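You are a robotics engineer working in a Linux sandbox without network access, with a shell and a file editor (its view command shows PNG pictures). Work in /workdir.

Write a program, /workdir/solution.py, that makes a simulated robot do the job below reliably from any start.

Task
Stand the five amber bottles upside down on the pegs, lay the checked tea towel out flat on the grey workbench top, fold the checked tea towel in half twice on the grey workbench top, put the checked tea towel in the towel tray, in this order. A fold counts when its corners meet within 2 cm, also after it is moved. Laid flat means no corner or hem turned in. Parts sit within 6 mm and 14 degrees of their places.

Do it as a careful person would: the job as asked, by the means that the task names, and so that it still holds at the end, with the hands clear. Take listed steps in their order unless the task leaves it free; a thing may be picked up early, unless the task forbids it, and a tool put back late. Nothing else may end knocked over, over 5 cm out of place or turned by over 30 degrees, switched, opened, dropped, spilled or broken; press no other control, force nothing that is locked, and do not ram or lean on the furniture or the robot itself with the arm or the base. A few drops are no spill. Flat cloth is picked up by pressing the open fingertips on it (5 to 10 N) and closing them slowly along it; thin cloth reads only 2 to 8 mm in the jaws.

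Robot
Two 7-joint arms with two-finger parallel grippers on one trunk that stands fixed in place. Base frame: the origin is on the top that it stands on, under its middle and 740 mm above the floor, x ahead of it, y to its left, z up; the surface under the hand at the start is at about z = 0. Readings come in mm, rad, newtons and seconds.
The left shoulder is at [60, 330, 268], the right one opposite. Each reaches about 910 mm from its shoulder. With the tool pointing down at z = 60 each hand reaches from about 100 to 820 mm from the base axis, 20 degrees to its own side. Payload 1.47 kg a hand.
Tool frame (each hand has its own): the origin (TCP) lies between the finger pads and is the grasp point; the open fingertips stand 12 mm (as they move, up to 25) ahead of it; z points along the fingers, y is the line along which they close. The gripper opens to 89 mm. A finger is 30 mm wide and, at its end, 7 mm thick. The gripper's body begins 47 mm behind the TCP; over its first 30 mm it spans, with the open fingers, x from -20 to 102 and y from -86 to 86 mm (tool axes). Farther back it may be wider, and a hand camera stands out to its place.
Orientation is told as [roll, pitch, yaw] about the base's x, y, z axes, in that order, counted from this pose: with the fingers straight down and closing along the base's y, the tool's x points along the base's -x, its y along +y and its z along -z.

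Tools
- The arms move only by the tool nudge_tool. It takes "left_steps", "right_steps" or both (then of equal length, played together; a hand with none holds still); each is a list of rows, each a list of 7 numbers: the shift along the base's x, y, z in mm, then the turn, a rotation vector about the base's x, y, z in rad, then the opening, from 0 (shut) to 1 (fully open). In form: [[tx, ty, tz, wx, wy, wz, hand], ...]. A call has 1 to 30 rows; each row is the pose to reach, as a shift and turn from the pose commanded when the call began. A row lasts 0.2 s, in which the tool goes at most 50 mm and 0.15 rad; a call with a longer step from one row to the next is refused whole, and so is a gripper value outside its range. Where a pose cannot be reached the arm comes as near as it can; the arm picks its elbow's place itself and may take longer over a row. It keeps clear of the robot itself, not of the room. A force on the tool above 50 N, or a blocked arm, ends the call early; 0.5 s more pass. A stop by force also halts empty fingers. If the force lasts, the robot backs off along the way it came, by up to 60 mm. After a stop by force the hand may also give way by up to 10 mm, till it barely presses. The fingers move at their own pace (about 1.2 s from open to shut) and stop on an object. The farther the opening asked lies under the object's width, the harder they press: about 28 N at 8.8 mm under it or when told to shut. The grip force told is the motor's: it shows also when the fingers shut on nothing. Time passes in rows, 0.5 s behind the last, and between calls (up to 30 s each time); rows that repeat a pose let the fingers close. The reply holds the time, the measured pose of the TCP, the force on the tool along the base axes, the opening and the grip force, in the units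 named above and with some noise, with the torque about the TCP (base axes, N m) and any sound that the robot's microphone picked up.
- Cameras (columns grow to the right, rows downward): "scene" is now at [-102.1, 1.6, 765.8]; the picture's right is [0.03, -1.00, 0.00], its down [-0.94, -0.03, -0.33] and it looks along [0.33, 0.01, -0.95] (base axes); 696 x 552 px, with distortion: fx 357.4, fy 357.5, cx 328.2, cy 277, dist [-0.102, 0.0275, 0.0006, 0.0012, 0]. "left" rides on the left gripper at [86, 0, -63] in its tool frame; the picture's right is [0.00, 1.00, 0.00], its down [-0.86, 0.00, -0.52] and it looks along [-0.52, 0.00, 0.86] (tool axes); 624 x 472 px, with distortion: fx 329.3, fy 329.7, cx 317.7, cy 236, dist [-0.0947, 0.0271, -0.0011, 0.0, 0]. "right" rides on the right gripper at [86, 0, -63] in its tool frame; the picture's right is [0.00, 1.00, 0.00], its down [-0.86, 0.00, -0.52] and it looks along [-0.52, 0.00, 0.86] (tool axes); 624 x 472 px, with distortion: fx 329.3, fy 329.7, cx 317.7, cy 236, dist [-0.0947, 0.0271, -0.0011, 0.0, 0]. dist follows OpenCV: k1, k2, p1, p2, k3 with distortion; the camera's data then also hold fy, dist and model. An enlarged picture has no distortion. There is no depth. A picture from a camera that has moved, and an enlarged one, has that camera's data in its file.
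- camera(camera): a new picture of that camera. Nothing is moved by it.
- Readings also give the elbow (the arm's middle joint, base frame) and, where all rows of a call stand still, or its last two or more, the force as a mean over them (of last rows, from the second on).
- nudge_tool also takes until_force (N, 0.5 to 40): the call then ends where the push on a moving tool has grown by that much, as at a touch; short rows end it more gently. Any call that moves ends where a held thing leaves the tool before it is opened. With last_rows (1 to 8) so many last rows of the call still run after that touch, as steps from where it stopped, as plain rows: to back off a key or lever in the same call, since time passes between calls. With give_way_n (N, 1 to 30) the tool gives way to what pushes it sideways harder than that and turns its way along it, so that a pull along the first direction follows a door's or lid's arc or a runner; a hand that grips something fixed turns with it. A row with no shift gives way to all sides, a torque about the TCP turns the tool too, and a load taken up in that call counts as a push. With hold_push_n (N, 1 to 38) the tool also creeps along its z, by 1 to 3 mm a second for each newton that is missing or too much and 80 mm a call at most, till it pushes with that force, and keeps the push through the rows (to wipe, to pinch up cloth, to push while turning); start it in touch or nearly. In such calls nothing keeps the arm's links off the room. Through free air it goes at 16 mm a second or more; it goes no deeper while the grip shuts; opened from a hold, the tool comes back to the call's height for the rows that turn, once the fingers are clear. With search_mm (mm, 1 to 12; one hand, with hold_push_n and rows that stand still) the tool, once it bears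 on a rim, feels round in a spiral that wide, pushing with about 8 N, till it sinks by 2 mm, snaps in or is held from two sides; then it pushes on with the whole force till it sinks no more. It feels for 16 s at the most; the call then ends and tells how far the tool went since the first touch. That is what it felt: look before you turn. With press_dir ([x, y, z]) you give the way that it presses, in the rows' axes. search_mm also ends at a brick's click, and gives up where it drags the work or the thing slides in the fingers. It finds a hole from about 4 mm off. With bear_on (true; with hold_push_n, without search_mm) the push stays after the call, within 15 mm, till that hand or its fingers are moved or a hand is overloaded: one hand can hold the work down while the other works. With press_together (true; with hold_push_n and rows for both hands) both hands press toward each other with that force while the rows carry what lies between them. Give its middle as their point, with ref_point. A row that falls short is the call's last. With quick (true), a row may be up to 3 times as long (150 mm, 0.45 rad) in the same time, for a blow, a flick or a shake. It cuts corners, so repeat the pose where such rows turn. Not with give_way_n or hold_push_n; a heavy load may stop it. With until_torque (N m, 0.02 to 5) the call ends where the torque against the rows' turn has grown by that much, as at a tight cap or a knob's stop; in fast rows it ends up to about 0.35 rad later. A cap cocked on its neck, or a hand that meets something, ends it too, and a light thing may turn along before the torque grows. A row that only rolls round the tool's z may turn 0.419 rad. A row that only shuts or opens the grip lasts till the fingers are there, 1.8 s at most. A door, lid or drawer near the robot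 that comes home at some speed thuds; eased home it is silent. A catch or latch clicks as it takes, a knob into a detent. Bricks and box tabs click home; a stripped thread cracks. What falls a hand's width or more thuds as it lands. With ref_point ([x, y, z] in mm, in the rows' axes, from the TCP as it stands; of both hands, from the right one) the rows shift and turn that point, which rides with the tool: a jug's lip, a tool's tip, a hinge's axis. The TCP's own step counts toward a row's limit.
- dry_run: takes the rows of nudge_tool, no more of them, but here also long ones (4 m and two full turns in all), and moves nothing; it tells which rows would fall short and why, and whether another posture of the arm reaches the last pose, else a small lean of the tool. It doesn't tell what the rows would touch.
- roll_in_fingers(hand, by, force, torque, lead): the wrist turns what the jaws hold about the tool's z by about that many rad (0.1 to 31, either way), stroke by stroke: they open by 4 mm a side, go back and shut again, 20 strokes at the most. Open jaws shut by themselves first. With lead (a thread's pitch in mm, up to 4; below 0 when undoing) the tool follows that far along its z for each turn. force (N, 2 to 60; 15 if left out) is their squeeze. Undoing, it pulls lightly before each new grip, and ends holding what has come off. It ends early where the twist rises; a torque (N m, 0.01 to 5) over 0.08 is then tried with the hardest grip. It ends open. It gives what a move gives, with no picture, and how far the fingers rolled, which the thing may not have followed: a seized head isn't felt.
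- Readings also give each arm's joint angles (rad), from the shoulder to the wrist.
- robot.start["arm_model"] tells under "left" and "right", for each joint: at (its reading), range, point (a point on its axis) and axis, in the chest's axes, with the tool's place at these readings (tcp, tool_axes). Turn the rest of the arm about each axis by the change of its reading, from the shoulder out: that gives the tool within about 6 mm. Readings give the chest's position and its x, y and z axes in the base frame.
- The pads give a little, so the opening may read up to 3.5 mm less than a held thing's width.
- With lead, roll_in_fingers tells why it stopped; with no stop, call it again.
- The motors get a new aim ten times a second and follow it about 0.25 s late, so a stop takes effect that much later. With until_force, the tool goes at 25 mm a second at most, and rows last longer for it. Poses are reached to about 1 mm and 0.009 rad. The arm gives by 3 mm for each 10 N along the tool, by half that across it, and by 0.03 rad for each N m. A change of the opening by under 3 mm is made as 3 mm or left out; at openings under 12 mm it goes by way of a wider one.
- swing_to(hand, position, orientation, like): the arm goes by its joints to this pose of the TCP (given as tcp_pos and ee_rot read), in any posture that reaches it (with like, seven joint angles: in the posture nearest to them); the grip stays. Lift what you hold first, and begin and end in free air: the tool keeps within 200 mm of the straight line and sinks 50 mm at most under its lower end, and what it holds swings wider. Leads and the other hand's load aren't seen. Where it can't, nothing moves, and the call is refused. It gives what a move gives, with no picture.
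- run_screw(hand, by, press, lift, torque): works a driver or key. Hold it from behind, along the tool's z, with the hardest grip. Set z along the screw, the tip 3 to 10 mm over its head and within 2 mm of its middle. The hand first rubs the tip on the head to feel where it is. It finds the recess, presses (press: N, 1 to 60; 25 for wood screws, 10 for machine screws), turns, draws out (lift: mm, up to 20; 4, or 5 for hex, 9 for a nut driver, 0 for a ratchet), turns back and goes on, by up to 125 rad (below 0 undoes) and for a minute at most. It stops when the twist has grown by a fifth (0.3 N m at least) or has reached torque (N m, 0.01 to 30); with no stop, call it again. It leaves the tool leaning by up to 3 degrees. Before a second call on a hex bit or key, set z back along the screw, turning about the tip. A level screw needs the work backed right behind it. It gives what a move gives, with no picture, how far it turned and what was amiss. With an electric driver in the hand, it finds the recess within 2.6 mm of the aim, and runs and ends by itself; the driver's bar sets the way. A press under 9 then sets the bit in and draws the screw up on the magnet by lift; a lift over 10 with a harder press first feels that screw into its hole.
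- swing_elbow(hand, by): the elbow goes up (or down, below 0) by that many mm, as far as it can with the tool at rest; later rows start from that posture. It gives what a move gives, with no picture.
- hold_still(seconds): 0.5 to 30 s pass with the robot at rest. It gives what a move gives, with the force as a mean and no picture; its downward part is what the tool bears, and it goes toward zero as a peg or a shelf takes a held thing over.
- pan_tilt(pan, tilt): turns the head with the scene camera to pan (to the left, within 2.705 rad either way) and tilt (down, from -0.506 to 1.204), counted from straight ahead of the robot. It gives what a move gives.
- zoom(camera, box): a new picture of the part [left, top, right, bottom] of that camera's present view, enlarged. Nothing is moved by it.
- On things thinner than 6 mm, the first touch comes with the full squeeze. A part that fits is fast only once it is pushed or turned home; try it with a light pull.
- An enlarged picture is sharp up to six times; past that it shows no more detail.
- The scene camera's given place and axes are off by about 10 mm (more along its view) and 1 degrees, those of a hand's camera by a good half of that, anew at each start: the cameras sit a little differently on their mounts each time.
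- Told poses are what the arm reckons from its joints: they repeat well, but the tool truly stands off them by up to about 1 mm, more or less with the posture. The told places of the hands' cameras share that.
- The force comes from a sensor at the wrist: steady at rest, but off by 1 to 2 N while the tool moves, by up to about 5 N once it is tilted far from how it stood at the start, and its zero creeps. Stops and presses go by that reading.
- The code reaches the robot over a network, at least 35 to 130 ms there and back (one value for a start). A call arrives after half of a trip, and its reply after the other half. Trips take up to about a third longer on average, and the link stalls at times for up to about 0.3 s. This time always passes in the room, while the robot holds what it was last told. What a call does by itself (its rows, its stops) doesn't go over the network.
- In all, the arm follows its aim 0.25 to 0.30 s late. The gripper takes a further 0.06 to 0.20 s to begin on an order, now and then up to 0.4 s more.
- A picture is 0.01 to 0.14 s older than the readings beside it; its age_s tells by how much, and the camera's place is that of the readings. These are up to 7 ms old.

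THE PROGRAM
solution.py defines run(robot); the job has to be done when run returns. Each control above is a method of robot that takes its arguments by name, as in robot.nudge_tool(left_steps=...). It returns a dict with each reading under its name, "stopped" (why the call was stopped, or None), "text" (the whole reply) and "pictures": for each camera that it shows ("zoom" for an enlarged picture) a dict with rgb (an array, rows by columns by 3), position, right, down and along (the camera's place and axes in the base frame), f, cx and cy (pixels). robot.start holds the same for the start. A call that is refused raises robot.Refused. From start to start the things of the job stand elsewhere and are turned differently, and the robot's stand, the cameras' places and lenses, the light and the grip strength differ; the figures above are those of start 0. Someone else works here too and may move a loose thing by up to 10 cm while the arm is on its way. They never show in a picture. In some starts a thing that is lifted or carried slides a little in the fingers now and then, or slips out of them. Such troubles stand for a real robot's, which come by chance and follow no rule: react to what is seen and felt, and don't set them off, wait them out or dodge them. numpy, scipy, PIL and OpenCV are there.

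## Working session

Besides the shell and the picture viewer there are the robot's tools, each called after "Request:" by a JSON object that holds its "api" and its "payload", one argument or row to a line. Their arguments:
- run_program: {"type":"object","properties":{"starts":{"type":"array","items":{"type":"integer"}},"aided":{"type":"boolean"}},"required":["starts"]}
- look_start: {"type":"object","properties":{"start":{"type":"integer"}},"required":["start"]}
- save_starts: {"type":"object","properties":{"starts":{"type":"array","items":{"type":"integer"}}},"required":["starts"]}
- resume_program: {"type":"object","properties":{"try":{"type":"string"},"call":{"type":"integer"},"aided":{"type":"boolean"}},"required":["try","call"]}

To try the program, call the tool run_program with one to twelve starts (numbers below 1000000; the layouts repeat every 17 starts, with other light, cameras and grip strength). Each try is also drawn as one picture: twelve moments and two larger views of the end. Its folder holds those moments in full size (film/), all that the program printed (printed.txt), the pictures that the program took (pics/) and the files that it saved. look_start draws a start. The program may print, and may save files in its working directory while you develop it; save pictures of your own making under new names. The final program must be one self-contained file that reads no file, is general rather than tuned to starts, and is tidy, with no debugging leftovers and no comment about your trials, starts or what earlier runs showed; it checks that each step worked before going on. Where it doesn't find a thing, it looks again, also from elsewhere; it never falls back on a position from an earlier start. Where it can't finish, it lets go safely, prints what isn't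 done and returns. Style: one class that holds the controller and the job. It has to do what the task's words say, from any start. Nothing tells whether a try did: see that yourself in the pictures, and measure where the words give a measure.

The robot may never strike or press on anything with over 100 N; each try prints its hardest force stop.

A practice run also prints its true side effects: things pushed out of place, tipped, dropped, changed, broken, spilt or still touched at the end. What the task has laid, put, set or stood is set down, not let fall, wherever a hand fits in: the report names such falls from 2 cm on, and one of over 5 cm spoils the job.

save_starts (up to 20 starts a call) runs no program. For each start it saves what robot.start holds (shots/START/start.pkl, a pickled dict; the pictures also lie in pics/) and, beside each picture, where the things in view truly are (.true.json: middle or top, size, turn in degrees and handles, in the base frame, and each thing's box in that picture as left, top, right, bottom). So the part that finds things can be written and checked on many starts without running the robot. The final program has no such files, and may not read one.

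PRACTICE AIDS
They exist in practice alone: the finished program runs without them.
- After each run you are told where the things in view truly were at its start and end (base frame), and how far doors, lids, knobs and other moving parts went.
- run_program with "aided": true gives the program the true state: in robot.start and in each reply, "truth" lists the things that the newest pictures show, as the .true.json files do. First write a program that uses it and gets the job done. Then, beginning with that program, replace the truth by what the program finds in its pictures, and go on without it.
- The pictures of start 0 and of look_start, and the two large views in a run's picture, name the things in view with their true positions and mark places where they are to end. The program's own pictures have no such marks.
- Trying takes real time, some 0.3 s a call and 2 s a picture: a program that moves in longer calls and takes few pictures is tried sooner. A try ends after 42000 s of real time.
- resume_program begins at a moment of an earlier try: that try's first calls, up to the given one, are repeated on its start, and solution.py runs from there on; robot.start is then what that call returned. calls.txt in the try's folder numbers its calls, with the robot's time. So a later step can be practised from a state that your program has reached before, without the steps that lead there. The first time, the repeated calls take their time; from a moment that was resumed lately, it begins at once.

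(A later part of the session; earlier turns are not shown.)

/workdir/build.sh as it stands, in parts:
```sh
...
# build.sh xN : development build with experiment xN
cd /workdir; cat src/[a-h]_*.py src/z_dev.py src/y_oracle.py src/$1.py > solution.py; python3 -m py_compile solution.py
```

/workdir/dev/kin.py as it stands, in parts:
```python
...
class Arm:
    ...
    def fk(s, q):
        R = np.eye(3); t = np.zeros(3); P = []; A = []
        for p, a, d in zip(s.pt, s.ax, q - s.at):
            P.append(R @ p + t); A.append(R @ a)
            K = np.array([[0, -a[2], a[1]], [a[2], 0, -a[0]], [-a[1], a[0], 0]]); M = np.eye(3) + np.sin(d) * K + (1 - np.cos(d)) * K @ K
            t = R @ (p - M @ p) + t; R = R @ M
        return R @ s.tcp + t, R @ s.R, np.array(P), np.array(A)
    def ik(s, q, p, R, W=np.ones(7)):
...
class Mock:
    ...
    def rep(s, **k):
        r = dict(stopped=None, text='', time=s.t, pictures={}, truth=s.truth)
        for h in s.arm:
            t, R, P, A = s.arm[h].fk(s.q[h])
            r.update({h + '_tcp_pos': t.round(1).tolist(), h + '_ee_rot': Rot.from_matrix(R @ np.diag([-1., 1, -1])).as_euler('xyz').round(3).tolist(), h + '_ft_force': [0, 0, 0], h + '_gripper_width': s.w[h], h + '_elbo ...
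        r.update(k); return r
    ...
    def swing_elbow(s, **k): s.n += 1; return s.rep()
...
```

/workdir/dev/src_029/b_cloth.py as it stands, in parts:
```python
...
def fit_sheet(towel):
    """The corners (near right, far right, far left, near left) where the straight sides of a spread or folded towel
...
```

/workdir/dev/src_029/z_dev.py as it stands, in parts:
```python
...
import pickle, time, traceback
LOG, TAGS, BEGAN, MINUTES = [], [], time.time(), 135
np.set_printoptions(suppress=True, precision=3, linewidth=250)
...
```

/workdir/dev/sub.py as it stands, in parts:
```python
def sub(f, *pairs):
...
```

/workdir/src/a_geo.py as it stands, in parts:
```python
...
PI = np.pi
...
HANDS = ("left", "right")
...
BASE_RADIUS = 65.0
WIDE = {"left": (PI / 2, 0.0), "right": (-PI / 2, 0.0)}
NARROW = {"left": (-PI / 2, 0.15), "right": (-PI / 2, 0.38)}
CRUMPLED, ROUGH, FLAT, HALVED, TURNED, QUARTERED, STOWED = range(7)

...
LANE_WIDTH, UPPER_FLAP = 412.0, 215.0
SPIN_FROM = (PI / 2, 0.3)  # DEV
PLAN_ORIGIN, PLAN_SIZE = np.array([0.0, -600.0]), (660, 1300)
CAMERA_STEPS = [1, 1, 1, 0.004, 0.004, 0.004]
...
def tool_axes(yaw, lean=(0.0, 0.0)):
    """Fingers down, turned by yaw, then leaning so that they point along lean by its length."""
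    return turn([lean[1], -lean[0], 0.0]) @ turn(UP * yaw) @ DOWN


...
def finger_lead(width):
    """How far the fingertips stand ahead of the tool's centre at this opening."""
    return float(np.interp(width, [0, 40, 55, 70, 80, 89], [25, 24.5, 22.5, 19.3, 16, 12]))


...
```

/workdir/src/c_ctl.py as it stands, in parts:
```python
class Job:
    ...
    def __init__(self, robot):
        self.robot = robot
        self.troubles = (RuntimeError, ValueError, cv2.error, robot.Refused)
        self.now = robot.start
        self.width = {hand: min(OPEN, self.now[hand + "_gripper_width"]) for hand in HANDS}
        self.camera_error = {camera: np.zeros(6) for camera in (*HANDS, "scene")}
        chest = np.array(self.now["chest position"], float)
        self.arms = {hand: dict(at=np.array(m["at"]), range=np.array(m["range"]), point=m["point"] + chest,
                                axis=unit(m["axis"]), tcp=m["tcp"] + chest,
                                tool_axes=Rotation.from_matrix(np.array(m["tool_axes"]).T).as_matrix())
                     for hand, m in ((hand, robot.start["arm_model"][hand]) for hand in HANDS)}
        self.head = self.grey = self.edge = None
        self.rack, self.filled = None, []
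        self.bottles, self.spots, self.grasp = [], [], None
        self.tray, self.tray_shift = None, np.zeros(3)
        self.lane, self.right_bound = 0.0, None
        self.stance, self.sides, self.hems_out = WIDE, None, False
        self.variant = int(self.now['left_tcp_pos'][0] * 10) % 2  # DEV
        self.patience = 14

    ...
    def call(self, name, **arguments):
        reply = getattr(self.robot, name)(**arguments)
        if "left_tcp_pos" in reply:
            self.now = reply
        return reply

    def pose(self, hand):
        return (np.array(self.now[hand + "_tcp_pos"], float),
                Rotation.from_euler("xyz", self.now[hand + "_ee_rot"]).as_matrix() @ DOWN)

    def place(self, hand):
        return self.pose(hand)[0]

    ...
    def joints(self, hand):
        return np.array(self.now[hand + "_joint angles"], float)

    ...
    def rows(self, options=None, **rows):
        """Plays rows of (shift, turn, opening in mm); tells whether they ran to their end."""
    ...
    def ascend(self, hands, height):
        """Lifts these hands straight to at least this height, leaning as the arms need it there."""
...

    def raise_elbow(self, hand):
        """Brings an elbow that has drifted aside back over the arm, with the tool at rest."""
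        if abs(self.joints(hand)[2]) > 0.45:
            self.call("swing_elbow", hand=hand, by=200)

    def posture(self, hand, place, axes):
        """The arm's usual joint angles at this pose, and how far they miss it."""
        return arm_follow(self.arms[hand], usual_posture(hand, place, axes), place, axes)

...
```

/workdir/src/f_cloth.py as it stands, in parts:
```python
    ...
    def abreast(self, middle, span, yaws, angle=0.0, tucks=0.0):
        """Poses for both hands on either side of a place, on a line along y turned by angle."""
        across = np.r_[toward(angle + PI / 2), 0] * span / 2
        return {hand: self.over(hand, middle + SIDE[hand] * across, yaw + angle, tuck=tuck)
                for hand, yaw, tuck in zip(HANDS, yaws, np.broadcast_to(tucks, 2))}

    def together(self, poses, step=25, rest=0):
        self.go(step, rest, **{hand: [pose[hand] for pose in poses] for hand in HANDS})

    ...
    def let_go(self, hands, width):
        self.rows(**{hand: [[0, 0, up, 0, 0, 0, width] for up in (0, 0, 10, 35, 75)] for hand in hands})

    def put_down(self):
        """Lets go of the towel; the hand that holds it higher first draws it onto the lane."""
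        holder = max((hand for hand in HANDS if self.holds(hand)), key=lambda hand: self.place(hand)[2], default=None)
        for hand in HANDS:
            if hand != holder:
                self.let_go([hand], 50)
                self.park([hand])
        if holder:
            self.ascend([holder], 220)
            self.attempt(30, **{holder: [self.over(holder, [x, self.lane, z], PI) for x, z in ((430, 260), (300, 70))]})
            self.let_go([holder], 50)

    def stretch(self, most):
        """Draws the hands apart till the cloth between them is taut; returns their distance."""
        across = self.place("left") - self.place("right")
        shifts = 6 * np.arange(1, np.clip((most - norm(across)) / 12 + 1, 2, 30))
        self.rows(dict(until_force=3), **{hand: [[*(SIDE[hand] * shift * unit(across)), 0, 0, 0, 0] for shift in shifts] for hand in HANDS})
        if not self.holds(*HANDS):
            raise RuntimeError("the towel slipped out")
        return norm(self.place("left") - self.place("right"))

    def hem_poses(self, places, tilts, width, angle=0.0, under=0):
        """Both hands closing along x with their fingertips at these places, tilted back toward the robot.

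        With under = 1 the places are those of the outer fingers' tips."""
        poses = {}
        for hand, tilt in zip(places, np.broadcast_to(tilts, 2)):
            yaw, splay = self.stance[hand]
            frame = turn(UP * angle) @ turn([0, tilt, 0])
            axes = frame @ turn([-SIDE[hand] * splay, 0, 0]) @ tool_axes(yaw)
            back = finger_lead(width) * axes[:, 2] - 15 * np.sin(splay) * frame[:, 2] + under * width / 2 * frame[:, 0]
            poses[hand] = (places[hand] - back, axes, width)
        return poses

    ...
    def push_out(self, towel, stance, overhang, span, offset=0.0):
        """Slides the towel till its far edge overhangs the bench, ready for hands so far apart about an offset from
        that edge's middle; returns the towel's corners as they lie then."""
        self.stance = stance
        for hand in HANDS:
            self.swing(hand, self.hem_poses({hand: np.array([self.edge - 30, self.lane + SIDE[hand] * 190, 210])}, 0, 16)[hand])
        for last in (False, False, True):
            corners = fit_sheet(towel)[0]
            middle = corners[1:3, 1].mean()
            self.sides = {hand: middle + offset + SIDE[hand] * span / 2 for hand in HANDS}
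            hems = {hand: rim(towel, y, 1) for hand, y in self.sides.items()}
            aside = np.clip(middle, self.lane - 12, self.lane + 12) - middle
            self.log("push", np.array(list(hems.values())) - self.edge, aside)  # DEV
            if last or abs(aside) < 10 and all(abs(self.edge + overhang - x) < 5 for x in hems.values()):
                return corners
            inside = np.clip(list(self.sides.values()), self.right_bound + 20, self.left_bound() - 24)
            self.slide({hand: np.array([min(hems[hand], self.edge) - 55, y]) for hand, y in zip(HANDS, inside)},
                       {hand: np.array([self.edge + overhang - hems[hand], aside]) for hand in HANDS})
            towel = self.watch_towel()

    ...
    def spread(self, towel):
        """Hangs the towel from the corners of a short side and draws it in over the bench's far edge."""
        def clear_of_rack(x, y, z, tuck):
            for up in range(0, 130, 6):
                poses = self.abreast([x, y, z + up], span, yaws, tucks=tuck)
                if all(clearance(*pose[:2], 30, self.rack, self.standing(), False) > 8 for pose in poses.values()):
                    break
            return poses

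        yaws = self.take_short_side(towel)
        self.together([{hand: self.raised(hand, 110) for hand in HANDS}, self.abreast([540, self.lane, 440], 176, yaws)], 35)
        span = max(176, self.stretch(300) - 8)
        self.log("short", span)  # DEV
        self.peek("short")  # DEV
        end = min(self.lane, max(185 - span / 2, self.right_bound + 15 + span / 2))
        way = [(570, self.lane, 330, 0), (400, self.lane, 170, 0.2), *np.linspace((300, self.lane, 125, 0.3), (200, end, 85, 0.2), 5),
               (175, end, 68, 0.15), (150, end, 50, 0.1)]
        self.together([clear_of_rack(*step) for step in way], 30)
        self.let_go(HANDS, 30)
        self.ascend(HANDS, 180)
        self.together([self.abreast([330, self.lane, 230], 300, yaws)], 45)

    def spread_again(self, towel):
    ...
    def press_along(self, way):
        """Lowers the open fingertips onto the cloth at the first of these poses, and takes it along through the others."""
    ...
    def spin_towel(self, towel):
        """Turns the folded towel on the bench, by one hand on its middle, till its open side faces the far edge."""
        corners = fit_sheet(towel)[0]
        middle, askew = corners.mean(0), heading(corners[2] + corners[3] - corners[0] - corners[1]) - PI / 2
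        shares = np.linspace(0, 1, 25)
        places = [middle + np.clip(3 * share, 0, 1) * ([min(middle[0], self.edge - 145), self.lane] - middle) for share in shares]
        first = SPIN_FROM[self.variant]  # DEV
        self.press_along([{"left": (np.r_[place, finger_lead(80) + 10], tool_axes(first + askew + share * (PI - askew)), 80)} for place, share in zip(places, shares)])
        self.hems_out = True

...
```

```bash
cd /workdir && cat > /tmp/e.py <<'E'
exec(open('/workdir/dev/sub.py').read())
sub('f_cloth.py',
'''        across = self.place("left") - self.place("right")
        shifts = 6''', '''        for hand in HANDS:
            self.raise_elbow(hand)
        across = self.place("left") - self.place("right")
        shifts = 6''',
'''            for up in range(0, 130, 6):
                poses = self.abreast([x, y, z + up], span, yaws, tucks=tuck)''',
'''            eased = [yaw if abs(yaw) < 1 else np.interp(x, [220, 320], [np.copysign(PI, yaw), yaw]) for yaw in yaws]
            for up in range(0, 130, 6):
                poses = self.abreast([x, y, z + up], span, eased, tucks=tuck)''',
'''        self.let_go(HANDS, 30)
        self.ascend(HANDS, 180)
        self.together([self.abreast([330, self.lane, 230], 300, yaws)], 45)
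''', '''        self.let_go(HANDS, 30)
        self.together([clear_of_rack(200, end, 190, 0), self.abreast([330, self.lane, 230], 300, yaws)], 45)
''')
E
python3 /tmp/e.py && ./build.sh x4 && (FLAP=right python3 dev/mk.py q 4 6 1 8 2 15 | grep -v "^   pinch\|move tray\|bench" | cut -c1-200 | head -40 > /tmp/m1 & UPPER=400 FLAP=left python3 dev/mk.py q 4 1 8 2 | grep -v "^   pinch\|move tray\|bench" | cut -c1-200 | head -40 > /tmp/m2; UPPER=400 FLAP=right python3 dev/mk.py q 4 1 8 | grep -v "^   pinch\|move tray\|bench" | cut -c1-200 | head -40 > /tmp/m3; wait); cat /tmp/m1; echo; cat /tmp/m2; echo; cat /tmp/m3
```

```text
== 4
20 spread pinch {'CLEAR right': 9} r[287, 2, 23]
21 spread pinch {'CLEAR right': 9} r[287, 2, 23]
43 spread spread {'CLEAR right': 6} l[150, 210, 50] r[150, -30, 50]
63 spread_again drop_hem {'BASE left': 7} l[103, 247, 93] r[96, -25, 97]
64 spread_again ascend {'BASE left': 7} l[103, 247, 180] r[96, -25, 180]
calls 145 time 340
== 6
43 spread spread {'CLEAR right': 8} l[150, 187, 50] r[150, -53, 50]
44 spread let_go {'CLEAR right': 8} l[150, 187, 125] r[150, -53, 125]
63 spread_again drop_hem {'BASE left': 7} l[103, 247, 93] r[103, -25, 93]
64 spread_again ascend {'BASE left': 7} l[103, 247, 180] r[103, -25, 180]
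79 fold_across fold_over {'CLEAR right': 9} l[307, 247, 41] r[301, -25, 40]
80 fold_across drop_hem {'CLEAR right': 9} l[308, 247, 86] r[290, -25, 84]
calls 153 time 355
== 1
calls 145 time 340
== 8
calls 137 time 321
== 2
106 fold_along fold_over {'CLEAR right': 6} l[349, 186, 42] r[347, 2, 44]
107 fold_along drop_hem {'CLEAR right': 6} l[339, 193, 86] r[337, -15, 84]
calls 145 time 339
== 15
43 spread spread {'CLEAR right': 8} l[150, 214, 50] r[150, -26, 50]
44 spread let_go {'CLEAR right': 9} l[150, 214, 125] r[150, -26, 125]
62 spread_again spread_again {'CLEAR right': 9} l[111, 247, 53] r[109, -25, 55]
63 spread_again drop_hem {'BASE left': 7} l[103, 247, 93] r[101, -25, 95]
64 spread_again ascend {'BASE left': 7} l[103, 247, 180] r[101, -25, 180]
79 fold_across fold_over {'CLEAR right': -3} l[307, 247, 41] r[301, -25, 40]
80 fold_across drop_hem {'CLEAR right': -3} l[308, 247, 86] r[290, -25, 84]
107 fold_along drop_hem {'CLEAR right': 8} l[340, 200, 86] r[337, -9, 84]
calls 145 time 338

== 4
20 spread pinch {'CLEAR right': 9} r[287, 2, 23]
21 spread pinch {'CLEAR right': 9} r[287, 2, 23]
59 spread spread {'CLEAR right': 8} l[150, 210, 50] r[150, -30, 50]
61 spread spread {'ROOM right': 14} l[330, 261, 230] r[330, -39, 230]
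79 spread_again drop_hem {'BASE left': 7} l[103, 247, 93] r[96, -25, 97]
80 spread_again ascend {'BASE left': 7} l[103, 247, 180] r[96, -25, 180]
calls 161 time 375
== 1
60 spread let_go {'ROOM left': -20} l[150, 81, 125] r[150, -159, 125]
calls 162 time 378
== 8
59 spread let_go {'ROOM left': 0} l[150, 60, 125] r[150, -180, 125]
calls 153 time 359
== 2
60 spread let_go {'ROOM right': 4} l[150, 185, 125] r[150, -55, 125]
123 fold_along fold_over {'CLEAR right': 6} l[349, 186, 42] r[347, 2, 44]
124 fold_along drop_hem {'CLEAR right': 6} l[339, 193, 86] r[337, -15, 84]
calls 162 time 376

== 4
20 spread pinch {'CLEAR right': 9} r[287, 2, 23]
21 spread pinch {'CLEAR right': 9} r[287, 2, 23]
58 spread spread {'CLEAR right': 6} l[150, 210, 50] r[150, -30, 50]
78 spread_again drop_hem {'BASE left': 7} l[103, 247, 93] r[96, -25, 97]
79 spread_again ascend {'BASE left': 7} l[103, 247, 180] r[96, -25, 180]
calls 160 time 375
== 1
60 spread let_go {'ROOM left': 0, 'ROOM right': 6} l[150, 81, 125] r[150, -159, 125]
61 spread spread {'ROOM left': 2} l[330, 111, 230] r[330, -189, 230]
calls 161 time 375
== 8
60 spread let_go {'ROOM left': 14} l[150, 60, 125] r[150, -180, 125]
61 spread spread {'ROOM left': 6} l[330, 90, 230] r[330, -210, 230]
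calls 153 time 356
```

```bash
cd /workdir && cat > /tmp/e.py <<'E'
exec(open('/workdir/dev/sub.py').read())
sub('f_cloth.py',
'''        self.rows(**{hand: [[0, 0, up, 0, 0, 0, width] for up in (0, 0, 10, 35, 75)] for hand in hands})''',
'''        self.rows(**{hand: [[*(-back * self.pose(hand)[1][:, 2]), 0, 0, 0, width] for back in (0, 0, 10, 35, 75)] for hand in hands})''',
'clear_of_rack(200, end, 190, 0)', 'clear_of_rack(240, end, 190, 0)')
sub('a_geo.py', '"right": (-PI / 2, 0.0)}', '"right": (-PI / 2, 0.15)}')
E
python3 /tmp/e.py && ./build.sh x4 && (FLAP=right python3 dev/mk.py q 4 6 1 8 2 15 | grep -v "^   pinch\|move tray\|bench" | cut -c1-200 | head -40 > /tmp/m1 & UPPER=400 FLAP=left python3 dev/mk.py q 4 1 8 2 | grep -v "^   pinch\|move tray\|bench" | cut -c1-200 | head -40 > /tmp/m2; UPPER=400 FLAP=right python3 dev/mk.py q 4 1 8 | grep -v "^   pinch\|move tray\|bench" | cut -c1-200 | head -40 > /tmp/m3; wait); cat /tmp/m1; echo; cat /tmp/m2; echo; cat /tmp/m3
```

```text
== 4
20 spread pinch {'CLEAR right': 9} r[287, 2, 23]
21 spread pinch {'CLEAR right': 9} r[287, 2, 23]
43 spread spread {'CLEAR right': 6} l[150, 210, 50] r[150, -30, 50]
62 spread_again spread_again {'CLEAR right': -4} l[111, 247, 53] r[105, -29, 59]
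63 spread_again drop_hem {'BASE left': 7} l[103, 247, 93] r[97, -29, 99]
64 spread_again ascend {'BASE left': 7} l[103, 247, 180] r[97, -29, 180]
79 fold_across fold_over {'CLEAR right': -4} l[307, 247, 41] r[301, -29, 42]
80 fold_across drop_hem {'CLEAR right': -4} l[308, 247, 86] r[290, -35, 85]
calls 145 time 341
== 6
43 spread spread {'CLEAR right': 8} l[150, 187, 50] r[150, -53, 50]
44 spread let_go {'CLEAR right': 8} l[189, 187, 114] r[158, -53, 125]
63 spread_again drop_hem {'BASE left': 7} l[103, 247, 93] r[102, -29, 96]
64 spread_again ascend {'BASE left': 7} l[103, 247, 180] r[102, -29, 180]
79 fold_across fold_over {'CLEAR right': -8} l[307, 247, 41] r[301, -29, 42]
80 fold_across drop_hem {'CLEAR right': -8} l[308, 247, 86] r[290, -35, 85]
calls 153 time 355
== 1
62 spread_again spread_again {'LIMIT right': (23, 4)} l[111, 97, 53] r[107, -179, 58]
63 spread_again drop_hem {'LIMIT right': (0, 4), 'ROOM right': -1} l[103, 97, 93] r[99, -179, 98]
65 spread_again ascend {'LIMIT right': (0, 4)} l[103, 97, 180] r[99, -179, 180]
calls 146 time 343
== 8
64 spread_again ascend {'ROOM right': 6} l[103, 76, 180] r[102, -200, 180]
calls 137 time 321
== 2
106 fold_along fold_over {'CLEAR right': 6} l[349, 186, 42] r[347, 2, 44]
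107 fold_along drop_hem {'CLEAR right': 6} l[339, 193, 86] r[337, -15, 84]
calls 145 time 339
== 15
43 spread spread {'CLEAR right': 8} l[150, 214, 50] r[150, -26, 50]
44 spread let_go {'CLEAR right': 9} l[196, 214, 110] r[158, -26, 125]
62 spread_again spread_again {'CLEAR right': -4} l[111, 247, 53] r[107, -29, 58]
63 spread_again drop_hem {'BASE left': 7} l[103, 247, 93] r[99, -29, 98]
64 spread_again ascend {'BASE left': 7} l[103, 247, 180] r[99, -29, 180]
79 fold_across fold_over {'CLEAR right': -17} l[307, 247, 41] r[301, -29, 42]
80 fold_across drop_hem {'CLEAR right': -17} l[308, 247, 86] r[290, -35, 85]
81 fold_across ascend {'CLEAR right': 6} l[308, 247, 180] r[289, -36, 180]
107 fold_along drop_hem {'CLEAR right': 8} l[340, 200, 86] r[337, -9, 84]

== 4
20 spread pinch {'CLEAR right': 9} r[287, 2, 23]
21 spread pinch {'CLEAR right': 9} r[287, 2, 23]
59 spread spread {'CLEAR right': 8} l[150, 210, 50] r[150, -30, 50]
78 spread_again spread_again {'CLEAR right': -4} l[111, 247, 53] r[105, -29, 59]
79 spread_again drop_hem {'BASE left': 7} l[103, 247, 93] r[97, -29, 99]
80 spread_again ascend {'BASE left': 7} l[103, 247, 180] r[97, -29, 180]
95 fold_across fold_over {'CLEAR right': -4} l[307, 247, 41] r[301, -29, 42]
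96 fold_across drop_hem {'CLEAR right': -4} l[308, 247, 86] r[290, -35, 85]
calls 161 time 376
== 1
60 spread let_go {'ROOM left': -16} l[158, 81, 125] r[182, -159, 118]
79 spread_again spread_again {'LIMIT right': (23, 4)} l[111, 97, 53] r[107, -179, 58]
80 spread_again drop_hem {'LIMIT right': (0, 4), 'ROOM right': -1} l[103, 97, 93] r[99, -179, 98]
82 spread_again ascend {'LIMIT right': (0, 4)} l[103, 97, 180] r[99, -179, 180]
calls 163 time 381
== 8
59 spread let_go {'ROOM left': 4} l[158, 60, 125] r[188, -180, 115]
60 spread spread {'ROOM left': 9} l[330, 90, 230] r[330, -210, 230]
79 spread_again ascend {'ROOM right': 6} l[103, 76, 180] r[102, -200, 180]
calls 152 time 356
== 2
60 spread let_go {'ROOM right': 9} l[189, 185, 114] r[158, -55, 125]
61 spread spread {'ROOM right': 12} l[330, 255, 230] r[330, -45, 230]
122 fold_along fold_over {'CLEAR right': 6} l[349, 186, 42] r[347, 2, 44]
123 fold_along drop_hem {'CLEAR right': 6} l[339, 193, 86] r[337, -15, 84]
calls 161 time 374

== 4
20 spread pinch {'CLEAR right': 9} r[287, 2, 23]
21 spread pinch {'CLEAR right': 9} r[287, 2, 23]
58 spread spread {'CLEAR right': 6} l[150, 210, 50] r[150, -30, 50]
77 spread_again spread_again {'CLEAR right': -4} l[111, 247, 53] r[105, -29, 59]
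78 spread_again drop_hem {'BASE left': 7} l[103, 247, 93] r[97, -29, 99]
79 spread_again ascend {'BASE left': 7} l[103, 247, 180] r[97, -29, 180]
94 fold_across fold_over {'CLEAR right': -4} l[307, 247, 41] r[301, -29, 42]
95 fold_across drop_hem {'CLEAR right': -4} l[308, 247, 86] r[290, -35, 85]
calls 160 time 375
== 1
60 spread let_go {'ROOM left': 4} l[158, 81, 125] r[182, -159, 118]
61 spread spread {'ROOM left': 7} l[330, 111, 230] r[330, -189, 230]
78 spread_again spread_again {'LIMIT right': (23, 4)} l[111, 97, 53] r[107, -179, 58]
79 spread_again drop_hem {'LIMIT right': (0, 4), 'ROOM right': -1} l[103, 97, 93] r[99, -179, 98]
81 spread_again ascend {'LIMIT right': (0, 4)} l[103, 97, 180] r[99, -179, 180]
calls 162 time 378
== 8
80 spread_again ascend {'ROOM right': 6} l[103, 76, 180] r[102, -200, 180]
calls 153 time 356
```

```bash
cd /workdir && grep -n "raise_elbow" src/*.py; cat > /tmp/e.py <<'E'
exec(open('/workdir/dev/sub.py').read())
sub('f_cloth.py',
'''        for hand in HANDS:
            self.raise_elbow(hand)
        across''', '''        self.raise_elbow(*HANDS)
        across''',
'''        self.let_go(HANDS, 30)
''', '''        self.raise_elbow(*HANDS)
        self.let_go(HANDS, 30)
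''')
sub('c_ctl.py', ('    def raise_elbow(self', '    def posture('), '''    def raise_elbow(self, *hands):
        """Brings an elbow that has drifted aside back over the arm, with the tool at rest."""
        for hand in hands:
            if abs(self.joints(hand)[2]) > 0.45:
                self.call("swing_elbow", hand=hand, by=200)

''')
sub('a_geo.py', '"right": (-PI / 2, 0.15)}', '"right": (-PI / 2, -0.14)}')
E
python3 /tmp/e.py && ./build.sh x4 && (FLAP=right python3 dev/mk.py q 4 6 1 8 2 15 | grep -v "^   pinch\|move tray\|bench" | cut -c1-200 | head -40 > /tmp/m1 & UPPER=400 FLAP=left python3 dev/mk.py q 4 1 8 2 | grep -v "^   pinch\|move tray\|bench" | cut -c1-200 | head -40 > /tmp/m2; UPPER=400 FLAP=right python3 dev/mk.py q 1 8 | grep -v "^   pinch\|move tray\|bench" | cut -c1-200 | head -40 > /tmp/m3; wait); cat /tmp/m1; echo; cat /tmp/m2; echo; cat /tmp/m3; grep -n "swing_elbow" -A12 dev/kin.py | head -30
```

```text
src/c_ctl.py:184:        self.raise_elbow(hand)
src/c_ctl.py:187:    def raise_elbow(self, hand):
src/d_bottles.py:219:        self.raise_elbow(hand)
src/d_bottles.py:239:                self.raise_elbow(hand)
src/f_cloth.py:63:            self.raise_elbow(hand)
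== 4
20 spread pinch {'CLEAR right': 9} r[287, 2, 23]
21 spread pinch {'CLEAR right': 9} r[287, 2, 23]
43 spread spread {'CLEAR right': 6} l[150, 210, 50] r[150, -30, 50]
57 spread_again take_hem {'SHORT right': (5, 11, np.float64(0.02))} l[550, 264, 66] r[539, -1, 63]
58 spread_again take_hem {'SHORT right': (0, 2, np.float64(0.0)), 'LIMIT right': (8, 4)} l[511, 264, 41] r[512, 6, 39]
59 spread_again take_hem {'SHORT right': (3, 5, np.float64(0.01))} l[550, 264, 26] r[539, 1, 24]
64 spread_again drop_hem {'BASE left': 7} l[103, 247, 93] r[97, -22, 94]
65 spread_again ascend {'BASE left': 7} l[103, 247, 180] r[97, -22, 180]
74 fold_across take_hem {'SHORT right': (5, 4, np.float64(0.01)), 'FAST right': 5} l[550, 242, 66] r[545, -20, 64]
75 fold_across take_hem {'SHORT right': (3, 3, np.float64(0.01)), 'FAST right': 7} l[511, 242, 41] r[523, -11, 39]
76 fold_across take_hem {'SHORT right': (0, 9, np.float64(0.03)), 'FAST right': 5} l[550, 242, 26] r[546, -18, 24]
77 fold_across take_hem {'SHORT right': (0, 6, np.float64(0.02)), 'FAST right': 1} l[542, 242, 52] r[551, -11, 50]
79 fold_across fold_over {'SHORT right': (0, 8, np.float64(0.02))} l[560, 247, 260] r[578, -10, 268]
trying again, as a pose was out of reach
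   TROUBLE a pose was out of reach
82 fold_across put_down {'SHORT right': (0, 5, np.float64(0.01)), 'GAP': (8, 'cam', 'wrist')} r[362, 217, 84]
83 fold_across let_go {'SHORT right': (3, 9, np.float64(0.02)), 'FAST right': 4} r[366, 224, 151]
84 fold_across ascend {'SHORT right': (0, 3, np.float64(0.01))} r[366, 224, 205]
91 fold_across take_hem {'SHORT right': (5, 4, np.float64(0.01)), 'FAST right': 5} l[550, 242, 66] r[545, -20, 64]
92 fold_across take_hem {'SHORT right': (3, 3, np.float64(0.01)), 'FAST right': 7} l[511, 242, 41] r[523, -11, 39]
93 fold_across take_hem {'SHORT right': (0, 9, np.float64(0.03)), 'FAST right': 5} l[550, 242, 26] r[546, -18, 24]
94 fold_across take_hem {'SHORT right': (0, 6, np.float64(0.02)), 'FAST right': 1} l[542, 242, 52] r[551, -11, 50]
96 fold_across fold_over {'SHORT right': (0, 8, np.float64(0.02))} l[560, 247, 260] r[578, -10, 268]
trying again, as a pose was out of reach
   TROUBLE a pose was out of reach
99 fold_across put_down {'SHORT right': (0, 5, np.float64(0.01)), 'GAP': (8, 'cam', 'wrist')} r[362, 217, 84]
100 fold_across let_go {'SHORT right': (3, 9, np.float64(0.02)), 'FAST right': 4} r[366, 224, 151]
101 fold_across ascend {'SHORT right': (0, 3, np.float64(0.01))} r[366, 224, 205]
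108 fold_across take_hem {'SHORT right': (5, 4, np.float64(0.01)), 'FAST right': 5} l[550, 242, 66] r[545, -20, 64]
109 fold_across take_hem {'SHORT right': (3, 3, np.float64(0.01)), 'FAST right': 7} l[511, 242, 41] r[523, -11, 39]
110 fold_across take_hem {'SHORT right': (0, 9, np.float64(0.03)), 'FAST right': 5} l[550, 242, 26] r[546, -18, 24]
111 fold_across take_hem {'SHORT right': (0, 6, np.float64(0.02)), 'FAST right': 1} l[542, 242, 52] r[551, -11, 50]
113 fold_across fold_over {'SHORT right': (0, 8, np.float64(0.02))} l[560, 247, 260] r[578, -10, 268]
trying again, as a pose was out of reach
   TROUBLE a pose was out of reach
116 fold_across put_down {'SHORT right': (0, 5, np.float64(0.01)), 'GAP': (8, 'cam', 'wrist')} r[362, 217, 84]
117 fold_across let_go {'SHORT right': (3, 9, np.float64(0.02)), 'FAST right': 4} r[366, 224, 151]
118 fold_across ascend {'SHORT right': (0, 3, np.float64(0.01))} r[366, 224, 205]
125 fold_across take_hem {'SHORT right': (5, 4, np.float64(0.01)), 'FAST right': 5} l[550, 242, 66] r[545, -20, 64]

== 4
20 spread pinch {'CLEAR right': 9} r[287, 2, 23]
21 spread pinch {'CLEAR right': 9} r[287, 2, 23]
59 spread spread {'CLEAR right': 8} l[150, 210, 50] r[150, -30, 50]
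74 spread_again take_hem {'SHORT right': (5, 11, np.float64(0.02))} l[550, 264, 66] r[539, -1, 63]
75 spread_again take_hem {'SHORT right': (0, 2, np.float64(0.0)), 'LIMIT right': (8, 4)} l[511, 264, 41] r[512, 6, 39]
76 spread_again take_hem {'SHORT right': (3, 5, np.float64(0.01))} l[550, 264, 26] r[539, 1, 24]
81 spread_again drop_hem {'BASE left': 7} l[103, 247, 93] r[97, -22, 94]
82 spread_again ascend {'BASE left': 7} l[103, 247, 180] r[97, -22, 180]
91 fold_across take_hem {'SHORT right': (5, 4, np.float64(0.01)), 'FAST right': 5} l[550, 242, 66] r[545, -20, 64]
92 fold_across take_hem {'SHORT right': (3, 3, np.float64(0.01)), 'FAST right': 7} l[511, 242, 41] r[523, -11, 39]
93 fold_across take_hem {'SHORT right': (0, 9, np.float64(0.03)), 'FAST right': 5} l[550, 242, 26] r[546, -18, 24]
94 fold_across take_hem {'SHORT right': (0, 6, np.float64(0.02)), 'FAST right': 1} l[542, 242, 52] r[551, -11, 50]
96 fold_across fold_over {'SHORT right': (0, 8, np.float64(0.02))} l[560, 247, 260] r[578, -10, 268]
trying again, as a pose was out of reach
   TROUBLE a pose was out of reach
99 fold_across put_down {'SHORT right': (0, 5, np.float64(0.01)), 'GAP': (8, 'cam', 'wrist')} r[362, 217, 84]
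100 fold_across let_go {'SHORT right': (3, 9, np.float64(0.02)), 'FAST right': 4} r[366, 224, 151]
101 fold_across ascend {'SHORT right': (0, 3, np.float64(0.01))} r[366, 224, 205]
108 fold_across take_hem {'SHORT right': (5, 4, np.float64(0.01)), 'FAST right': 5} l[550, 242, 66] r[545, -20, 64]
109 fold_across take_hem {'SHORT right': (3, 3, np.float64(0.01)), 'FAST right': 7} l[511, 242, 41] r[523, -11, 39]
110 fold_across take_hem {'SHORT right': (0, 9, np.float64(0.03)), 'FAST right': 5} l[550, 242, 26] r[546, -18, 24]
111 fold_across take_hem {'SHORT right': (0, 6, np.float64(0.02)), 'FAST right': 1} l[542, 242, 52] r[551, -11, 50]
113 fold_across fold_over {'SHORT right': (0, 8, np.float64(0.02))} l[560, 247, 260] r[578, -10, 268]
trying again, as a pose was out of reach
   TROUBLE a pose was out of reach
116 fold_across put_down {'SHORT right': (0, 5, np.float64(0.01)), 'GAP': (8, 'cam', 'wrist')} r[362, 217, 84]
117 fold_across let_go {'SHORT right': (3, 9, np.float64(0.02)), 'FAST right': 4} r[366, 224, 151]
118 fold_across ascend {'SHORT right': (0, 3, np.float64(0.01))} r[366, 224, 205]
125 fold_across take_hem {'SHORT right': (5, 4, np.float64(0.01)), 'FAST right': 5} l[550, 242, 66] r[545, -20, 64]
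126 fold_across take_hem {'SHORT right': (3, 3, np.float64(0.01)), 'FAST right': 7} l[511, 242, 41] r[523, -11, 39]
127 fold_across take_hem {'SHORT right': (0, 9, np.float64(0.03)), 'FAST right': 5} l[550, 242, 26] r[546, -18, 24]
128 fold_across take_hem {'SHORT right': (0, 6, np.float64(0.02)), 'FAST right': 1} l[542, 242, 52] r[551, -11, 50]
130 fold_across fold_over {'SHORT right': (0, 8, np.float64(0.02))} l[560, 247, 260] r[578, -10, 268]
trying again, as a pose was out of reach
   TROUBLE a pose was out of reach
133 fold_across put_down {'SHORT right': (0, 5, np.float64(0.01)), 'GAP': (8, 'cam', 'wrist')} r[362, 217, 84]
134 fold_across let_go {'SHORT right': (3, 9, np.float64(0.02)), 'FAST right': 4} r[366, 224, 151]
135 fold_across ascend {'SHORT right': (0, 3, np.float64(0.01))} r[366, 224, 205]
142 fold_across take_hem {'SHORT right': (5, 4, np.float64(0.01)), 'FAST right': 5} l[550, 242, 66] r[545, -20, 64]

== 1
62 spread let_go {'ROOM left': 4} l[158, 81, 125] r[182, -159, 118]
63 spread spread {'ROOM left': 7} l[330, 111, 230] r[330, -189, 230]
calls 163 time 375
== 8
calls 155 time 356
74:    def swing_elbow(s, **k): s.n += 1; return s.rep()
75-    def pan_tilt(s, **k): s.n += 1; return s.rep()
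76-    def swing_to(s, hand, position, orientation, like):
77-        s.n += 1; R = Rot.from_euler('xyz', orientation).as_matrix() @ np.diag([-1., 1, -1])
78-        s.q[hand], ep, er = s.arm[hand].ik(like, np.array(position), R); s.t += 3
79-        if s.v or ep > 2: print(s.n, 'swing', hand, round(ep), np.round(like, 2), s.q[hand].round(2))
80-        return s.rep()Exception ignored on flushing sys.stdout:
BrokenPipeError: [Errno 32] Broken pipe
```

```bash
cd /workdir && cat > /tmp/e.py <<'E'
exec(open('/workdir/dev/sub.py').read())
sub('f_cloth.py',
'''            yaw, splay = self.stance[hand]
''', '''            yaw, *splays = self.stance[hand]
            splay = np.interp(places[hand][0], [330, 450], splays)
''')
sub('a_geo.py', ('WIDE = ', 'CRUMPLED,'), '''WIDE = {"left": (PI / 2, 0.0, 0.0), "right": (-PI / 2, -0.14, 0.0)}
NARROW = {"left": (-PI / 2, 0.15, 0.15), "right": (-PI / 2, 0.38, 0.38)}
''')
s=open('/workdir/dev/kin.py').read()
s=s.replace("def swing_elbow(s, **k): s.n += 1; return s.rep()","""def swing_elbow(s, hand, by):
        s.n += 1; t, R = s.arm[hand].fk(s.q[hand])[:2]; q = s.q[hand].copy()
        for _ in range(25):
            q[2] *= 0.85; q = s.arm[hand].ik(q, t, R)[0]
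        s.q[hand] = q; s.t += 2; return s.rep()""")
open('/workdir/dev/kin.py','w').write(s)
E
python3 /tmp/e.py && ./build.sh x4 && (FLAP=right python3 dev/mk.py q 4 6 1 8 2 15 | grep -v "^   pinch\|move tray\|bench" | cut -c1-200 | head -30 > /tmp/m1 & UPPER=400 FLAP=left python3 dev/mk.py q 4 1 8 2 | grep -v "^   pinch\|move tray\|bench" | cut -c1-200 | head -20 > /tmp/m2; UPPER=400 FLAP=right python3 dev/mk.py q 1 8 | grep -v "^   pinch\|move tray\|bench" | cut -c1-200 | head -20 > /tmp/m3; wait); cat /tmp/m1; echo; cat /tmp/m2; echo; cat /tmp/m3
```

```text
== 4
20 spread pinch {'CLEAR right': 9} r[287, 2, 23]
21 spread pinch {'CLEAR right': 9} r[287, 2, 23]
43 spread spread {'CLEAR right': 6} l[150, 210, 50] r[150, -30, 50]
64 spread_again drop_hem {'BASE left': 7} l[103, 247, 93] r[97, -22, 94]
65 spread_again ascend {'BASE left': 7} l[103, 247, 180] r[97, -22, 180]
calls 146 time 343
== 6
43 spread spread {'CLEAR right': 8} l[150, 187, 50] r[150, -53, 50]
44 spread let_go {'CLEAR right': 8} l[189, 187, 114] r[158, -53, 125]
63 spread_again drop_hem {'BASE left': 7} l[103, 247, 93] r[101, -22, 91]
64 spread_again ascend {'BASE left': 7} l[103, 247, 180] r[101, -22, 180]
calls 153 time 355
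== 1
calls 146 time 342
== 8
calls 138 time 323
== 2
106 fold_along fold_over {'CLEAR right': 6} l[349, 186, 42] r[347, 2, 44]
107 fold_along drop_hem {'CLEAR right': 6} l[339, 193, 86] r[337, -15, 84]
calls 145 time 339
== 15
43 spread spread {'CLEAR right': 8} l[150, 214, 50] r[150, -26, 50]
44 spread let_go {'CLEAR right': 9} l[196, 214, 110] r[158, -26, 125]
63 spread_again drop_hem {'BASE left': 7} l[103, 247, 93] r[101, -22, 91]
64 spread_again ascend {'BASE left': 7} l[103, 247, 180] r[101, -22, 180]
79 fold_across fold_over {'CLEAR right': 9} l[307, 247, 41] r[302, -22, 38]
80 fold_across drop_hem {'CLEAR right': 9} l[308, 247, 86] r[291, -15, 81]
107 fold_along drop_hem {'CLEAR right': 8} l[340, 200, 86] r[337, -9, 84]
calls 145 time 339

== 4
20 spread pinch {'CLEAR right': 9} r[287, 2, 23]
21 spread pinch {'CLEAR right': 9} r[287, 2, 23]
59 spread spread {'CLEAR right': 8} l[150, 210, 50] r[150, -30, 50]
79 spread_again drop_hem {'BASE left': 7} l[103, 247, 93] r[97, -22, 94]
80 spread_again ascend {'BASE left': 7} l[103, 247, 180] r[97, -22, 180]
calls 161 time 380
== 1
calls 162 time 381
== 8
calls 154 time 362
== 2
122 fold_along fold_over {'CLEAR right': 6} l[349, 186, 42] r[347, 2, 44]
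123 fold_along drop_hem {'CLEAR right': 6} l[339, 193, 86] r[337, -15, 84]
calls 161 time 378

== 1
calls 161 time 379
== 8
calls 154 time 362
```

```bash
cd /workdir && cat > /tmp/e.py <<'E'
exec(open('/workdir/dev/sub.py').read())
sub('f_cloth.py',
('        corners = fit_sheet(towel)[0]\n        middle, askew', '        self.hems_out = True'),
'''        middle = fit_sheet(towel)[0].mean(0)
        shift = [min(middle[0], self.edge - 145), self.lane] - middle
        self.press_along([{"left": (np.r_[middle + min(3 * share, 1) * shift, finger_lead(80) + 10], tool_axes(0.1 + share * PI), 80)}
                          for share in np.linspace(0, 1, 25)])
''')
sub('a_geo.py', 'SPIN_FROM = (PI / 2, 0.3)  # DEV\n', '')
sub('c_ctl.py', "        self.variant = int(self.now['left_tcp_pos'][0] * 10) % 2  # DEV\n", '')
sub('z_dev.py', 'time.time(), 135', 'time.time(), 112')
E
python3 /tmp/e.py && ./build.sh x4 && (FLAP=right python3 dev/mk.py q 0 3 5 7 9 | grep -v "^   pinch\|move tray\|bench" | cut -c1-200 | head -30 > /tmp/m1 & FLAP=left python3 dev/mk.py v 4 | grep -v "^   pinch\|move tray\|bench" | cut -c1-200 | tail -42 > /tmp/m2;  FLAP=left python3 dev/mk.py q 10 11 12 13 14 16 | grep -v "^   pinch\|move tray\|bench" | cut -c1-200 | head -20 > /tmp/m3; wait); cat /tmp/m1; echo; cat /tmp/m2 | head -24; echo; cat /tmp/m3
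```

```text
== 0
calls 145 time 335
== 3
calls 137 time 322
== 5
calls 145 time 338
== 7
calls 145 time 338
== 9
calls 129 time 307

106 fold_along fold_over {} l[560, 198, 167][0.17, 0.27, 0.03, 1.88, 0.18, 1.07, 1.68] r[560, 13, 169][0.56, 0.45, -0.09, 1.67, 0.51, 0.99, -1.35]
107 fold_along fold_over {} l[349, 193, 42][0.47, -0.15, 0.07, 2.96, 0.48, 0.08, 1.62] r[347, 8, 44][0.6, 0.25, 0.45, 2.45, 1.68, -0.11, -2.31]
108 fold_along drop_hem {} l[340, 200, 86][0.33, -0.42, 0.15, 3.0, 0.32, 0.32, 1.73] r[337, -9, 84][0.67, -0.0, 0.33, 2.69, 0.96, 0.01, -1.58]
109 fold_along ascend {} l[340, 200, 180][0.2, -0.52, 0.23, 2.66, 0.13, 1.0, 1.88] r[337, -9, 180][0.35, -0.11, 0.5, 2.29, 0.06, 0.95, -0.81]
110 fold_along ascend {} r[337, -9, 205][0.35, -0.14, 0.49, 2.25, 0.08, 1.02, -0.82]
111 swing right 0 [ 0.35 -0.15 -0.    1.94 -0.    1.35 -0.85] [ 0.35 -0.15 -0.    1.94 -0.    1.35 -0.85]
112 fold_along ascend {} l[340, 200, 205][0.2, -0.55, 0.22, 2.6, 0.13, 1.08, 1.88]
113 swing left 0 [-0.17 -0.21  0.    2.    0.    1.35 -1.37] [-0.17 -0.21  0.    2.    0.    1.35 -1.37]
114 swing left 0 [ 0.55 -0.16  0.    2.26  0.    1.04 -2.49] [ 0.55 -0.16  0.    2.26  0.    1.04 -2.49]
115 stow press_along {} l[414, 111, 26][0.56, 0.22, 0.0, 2.45, 0.0, 0.47, -2.49]
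116 stow press_along {} l[390, 111, 26][1.01, 0.19, -0.41, 2.52, 0.17, 0.46, 0.56]
117 stow press_along {} l[390, 111, 46][1.03, 0.12, -0.44, 2.52, 0.11, 0.52, 0.61]
118 stow ascend {} l[390, 111, 130][1.05, -0.11, -0.46, 2.45, -0.07, 0.78, 0.74]
119 stow ascend {} l[390, 111, 205][1.04, -0.24, -0.43, 2.34, -0.12, 1.02, 0.78]
120 swing left 0 [-0.17 -0.21  0.    2.    0.    1.35 -1.37] [-0.17 -0.21  0.    2.    0.    1.35 -1.37]
121 swing left 0 [-0.38 -0.1   0.    2.17  0.    1.06 -1.95] [-0.38 -0.1   0.    2.17  0.    1.07 -1.95]
122 tray move_tray {} l[466, 492, 62][-0.38, 0.18, 0.0, 2.36, 0.0, 0.6, -1.95]
123 tray move_tray {} l[466, 492, 36][-0.38, 0.24, 0.0, 2.37, 0.0, 0.53, -1.95]
124 tray grip {} l[466, 492, 36][-0.38, 0.24, 0.0, 2.37, 0.0, 0.53, -1.95]
125 tray move_tray {} l[466, 382, 36][-0.21, 0.18, 0.08, 2.47, -0.03, 0.5, -1.68]
126 tray grip {} l[466, 382, 36][-0.21, 0.18, 0.08, 2.47, -0.03, 0.5, -1.68]
127 tray ascend {} l[466, 382, 205][-0.22, -0.17, 0.08, 2.3, 0.02, 1.02, -1.71]
128 swing left 0 [-0.17 -0.21  0.    2.    0.    1.35 -1.37] [-0.17 -0.21  0.    2.    0.    1.35 -1.37]
129 swing left 0 [ 0.06 -0.08 -0.07  2.11  0.16  1.12  1.49] [ 0.06 -0.08 -0.07  2.11  0.16  1.12  1.49]

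== 10
calls 146 time 341
== 11
calls 147 time 342
== 12
calls 146 time 338
== 13
calls 130 time 310
== 14
calls 146 time 338
== 16
calls 146 time 344
```

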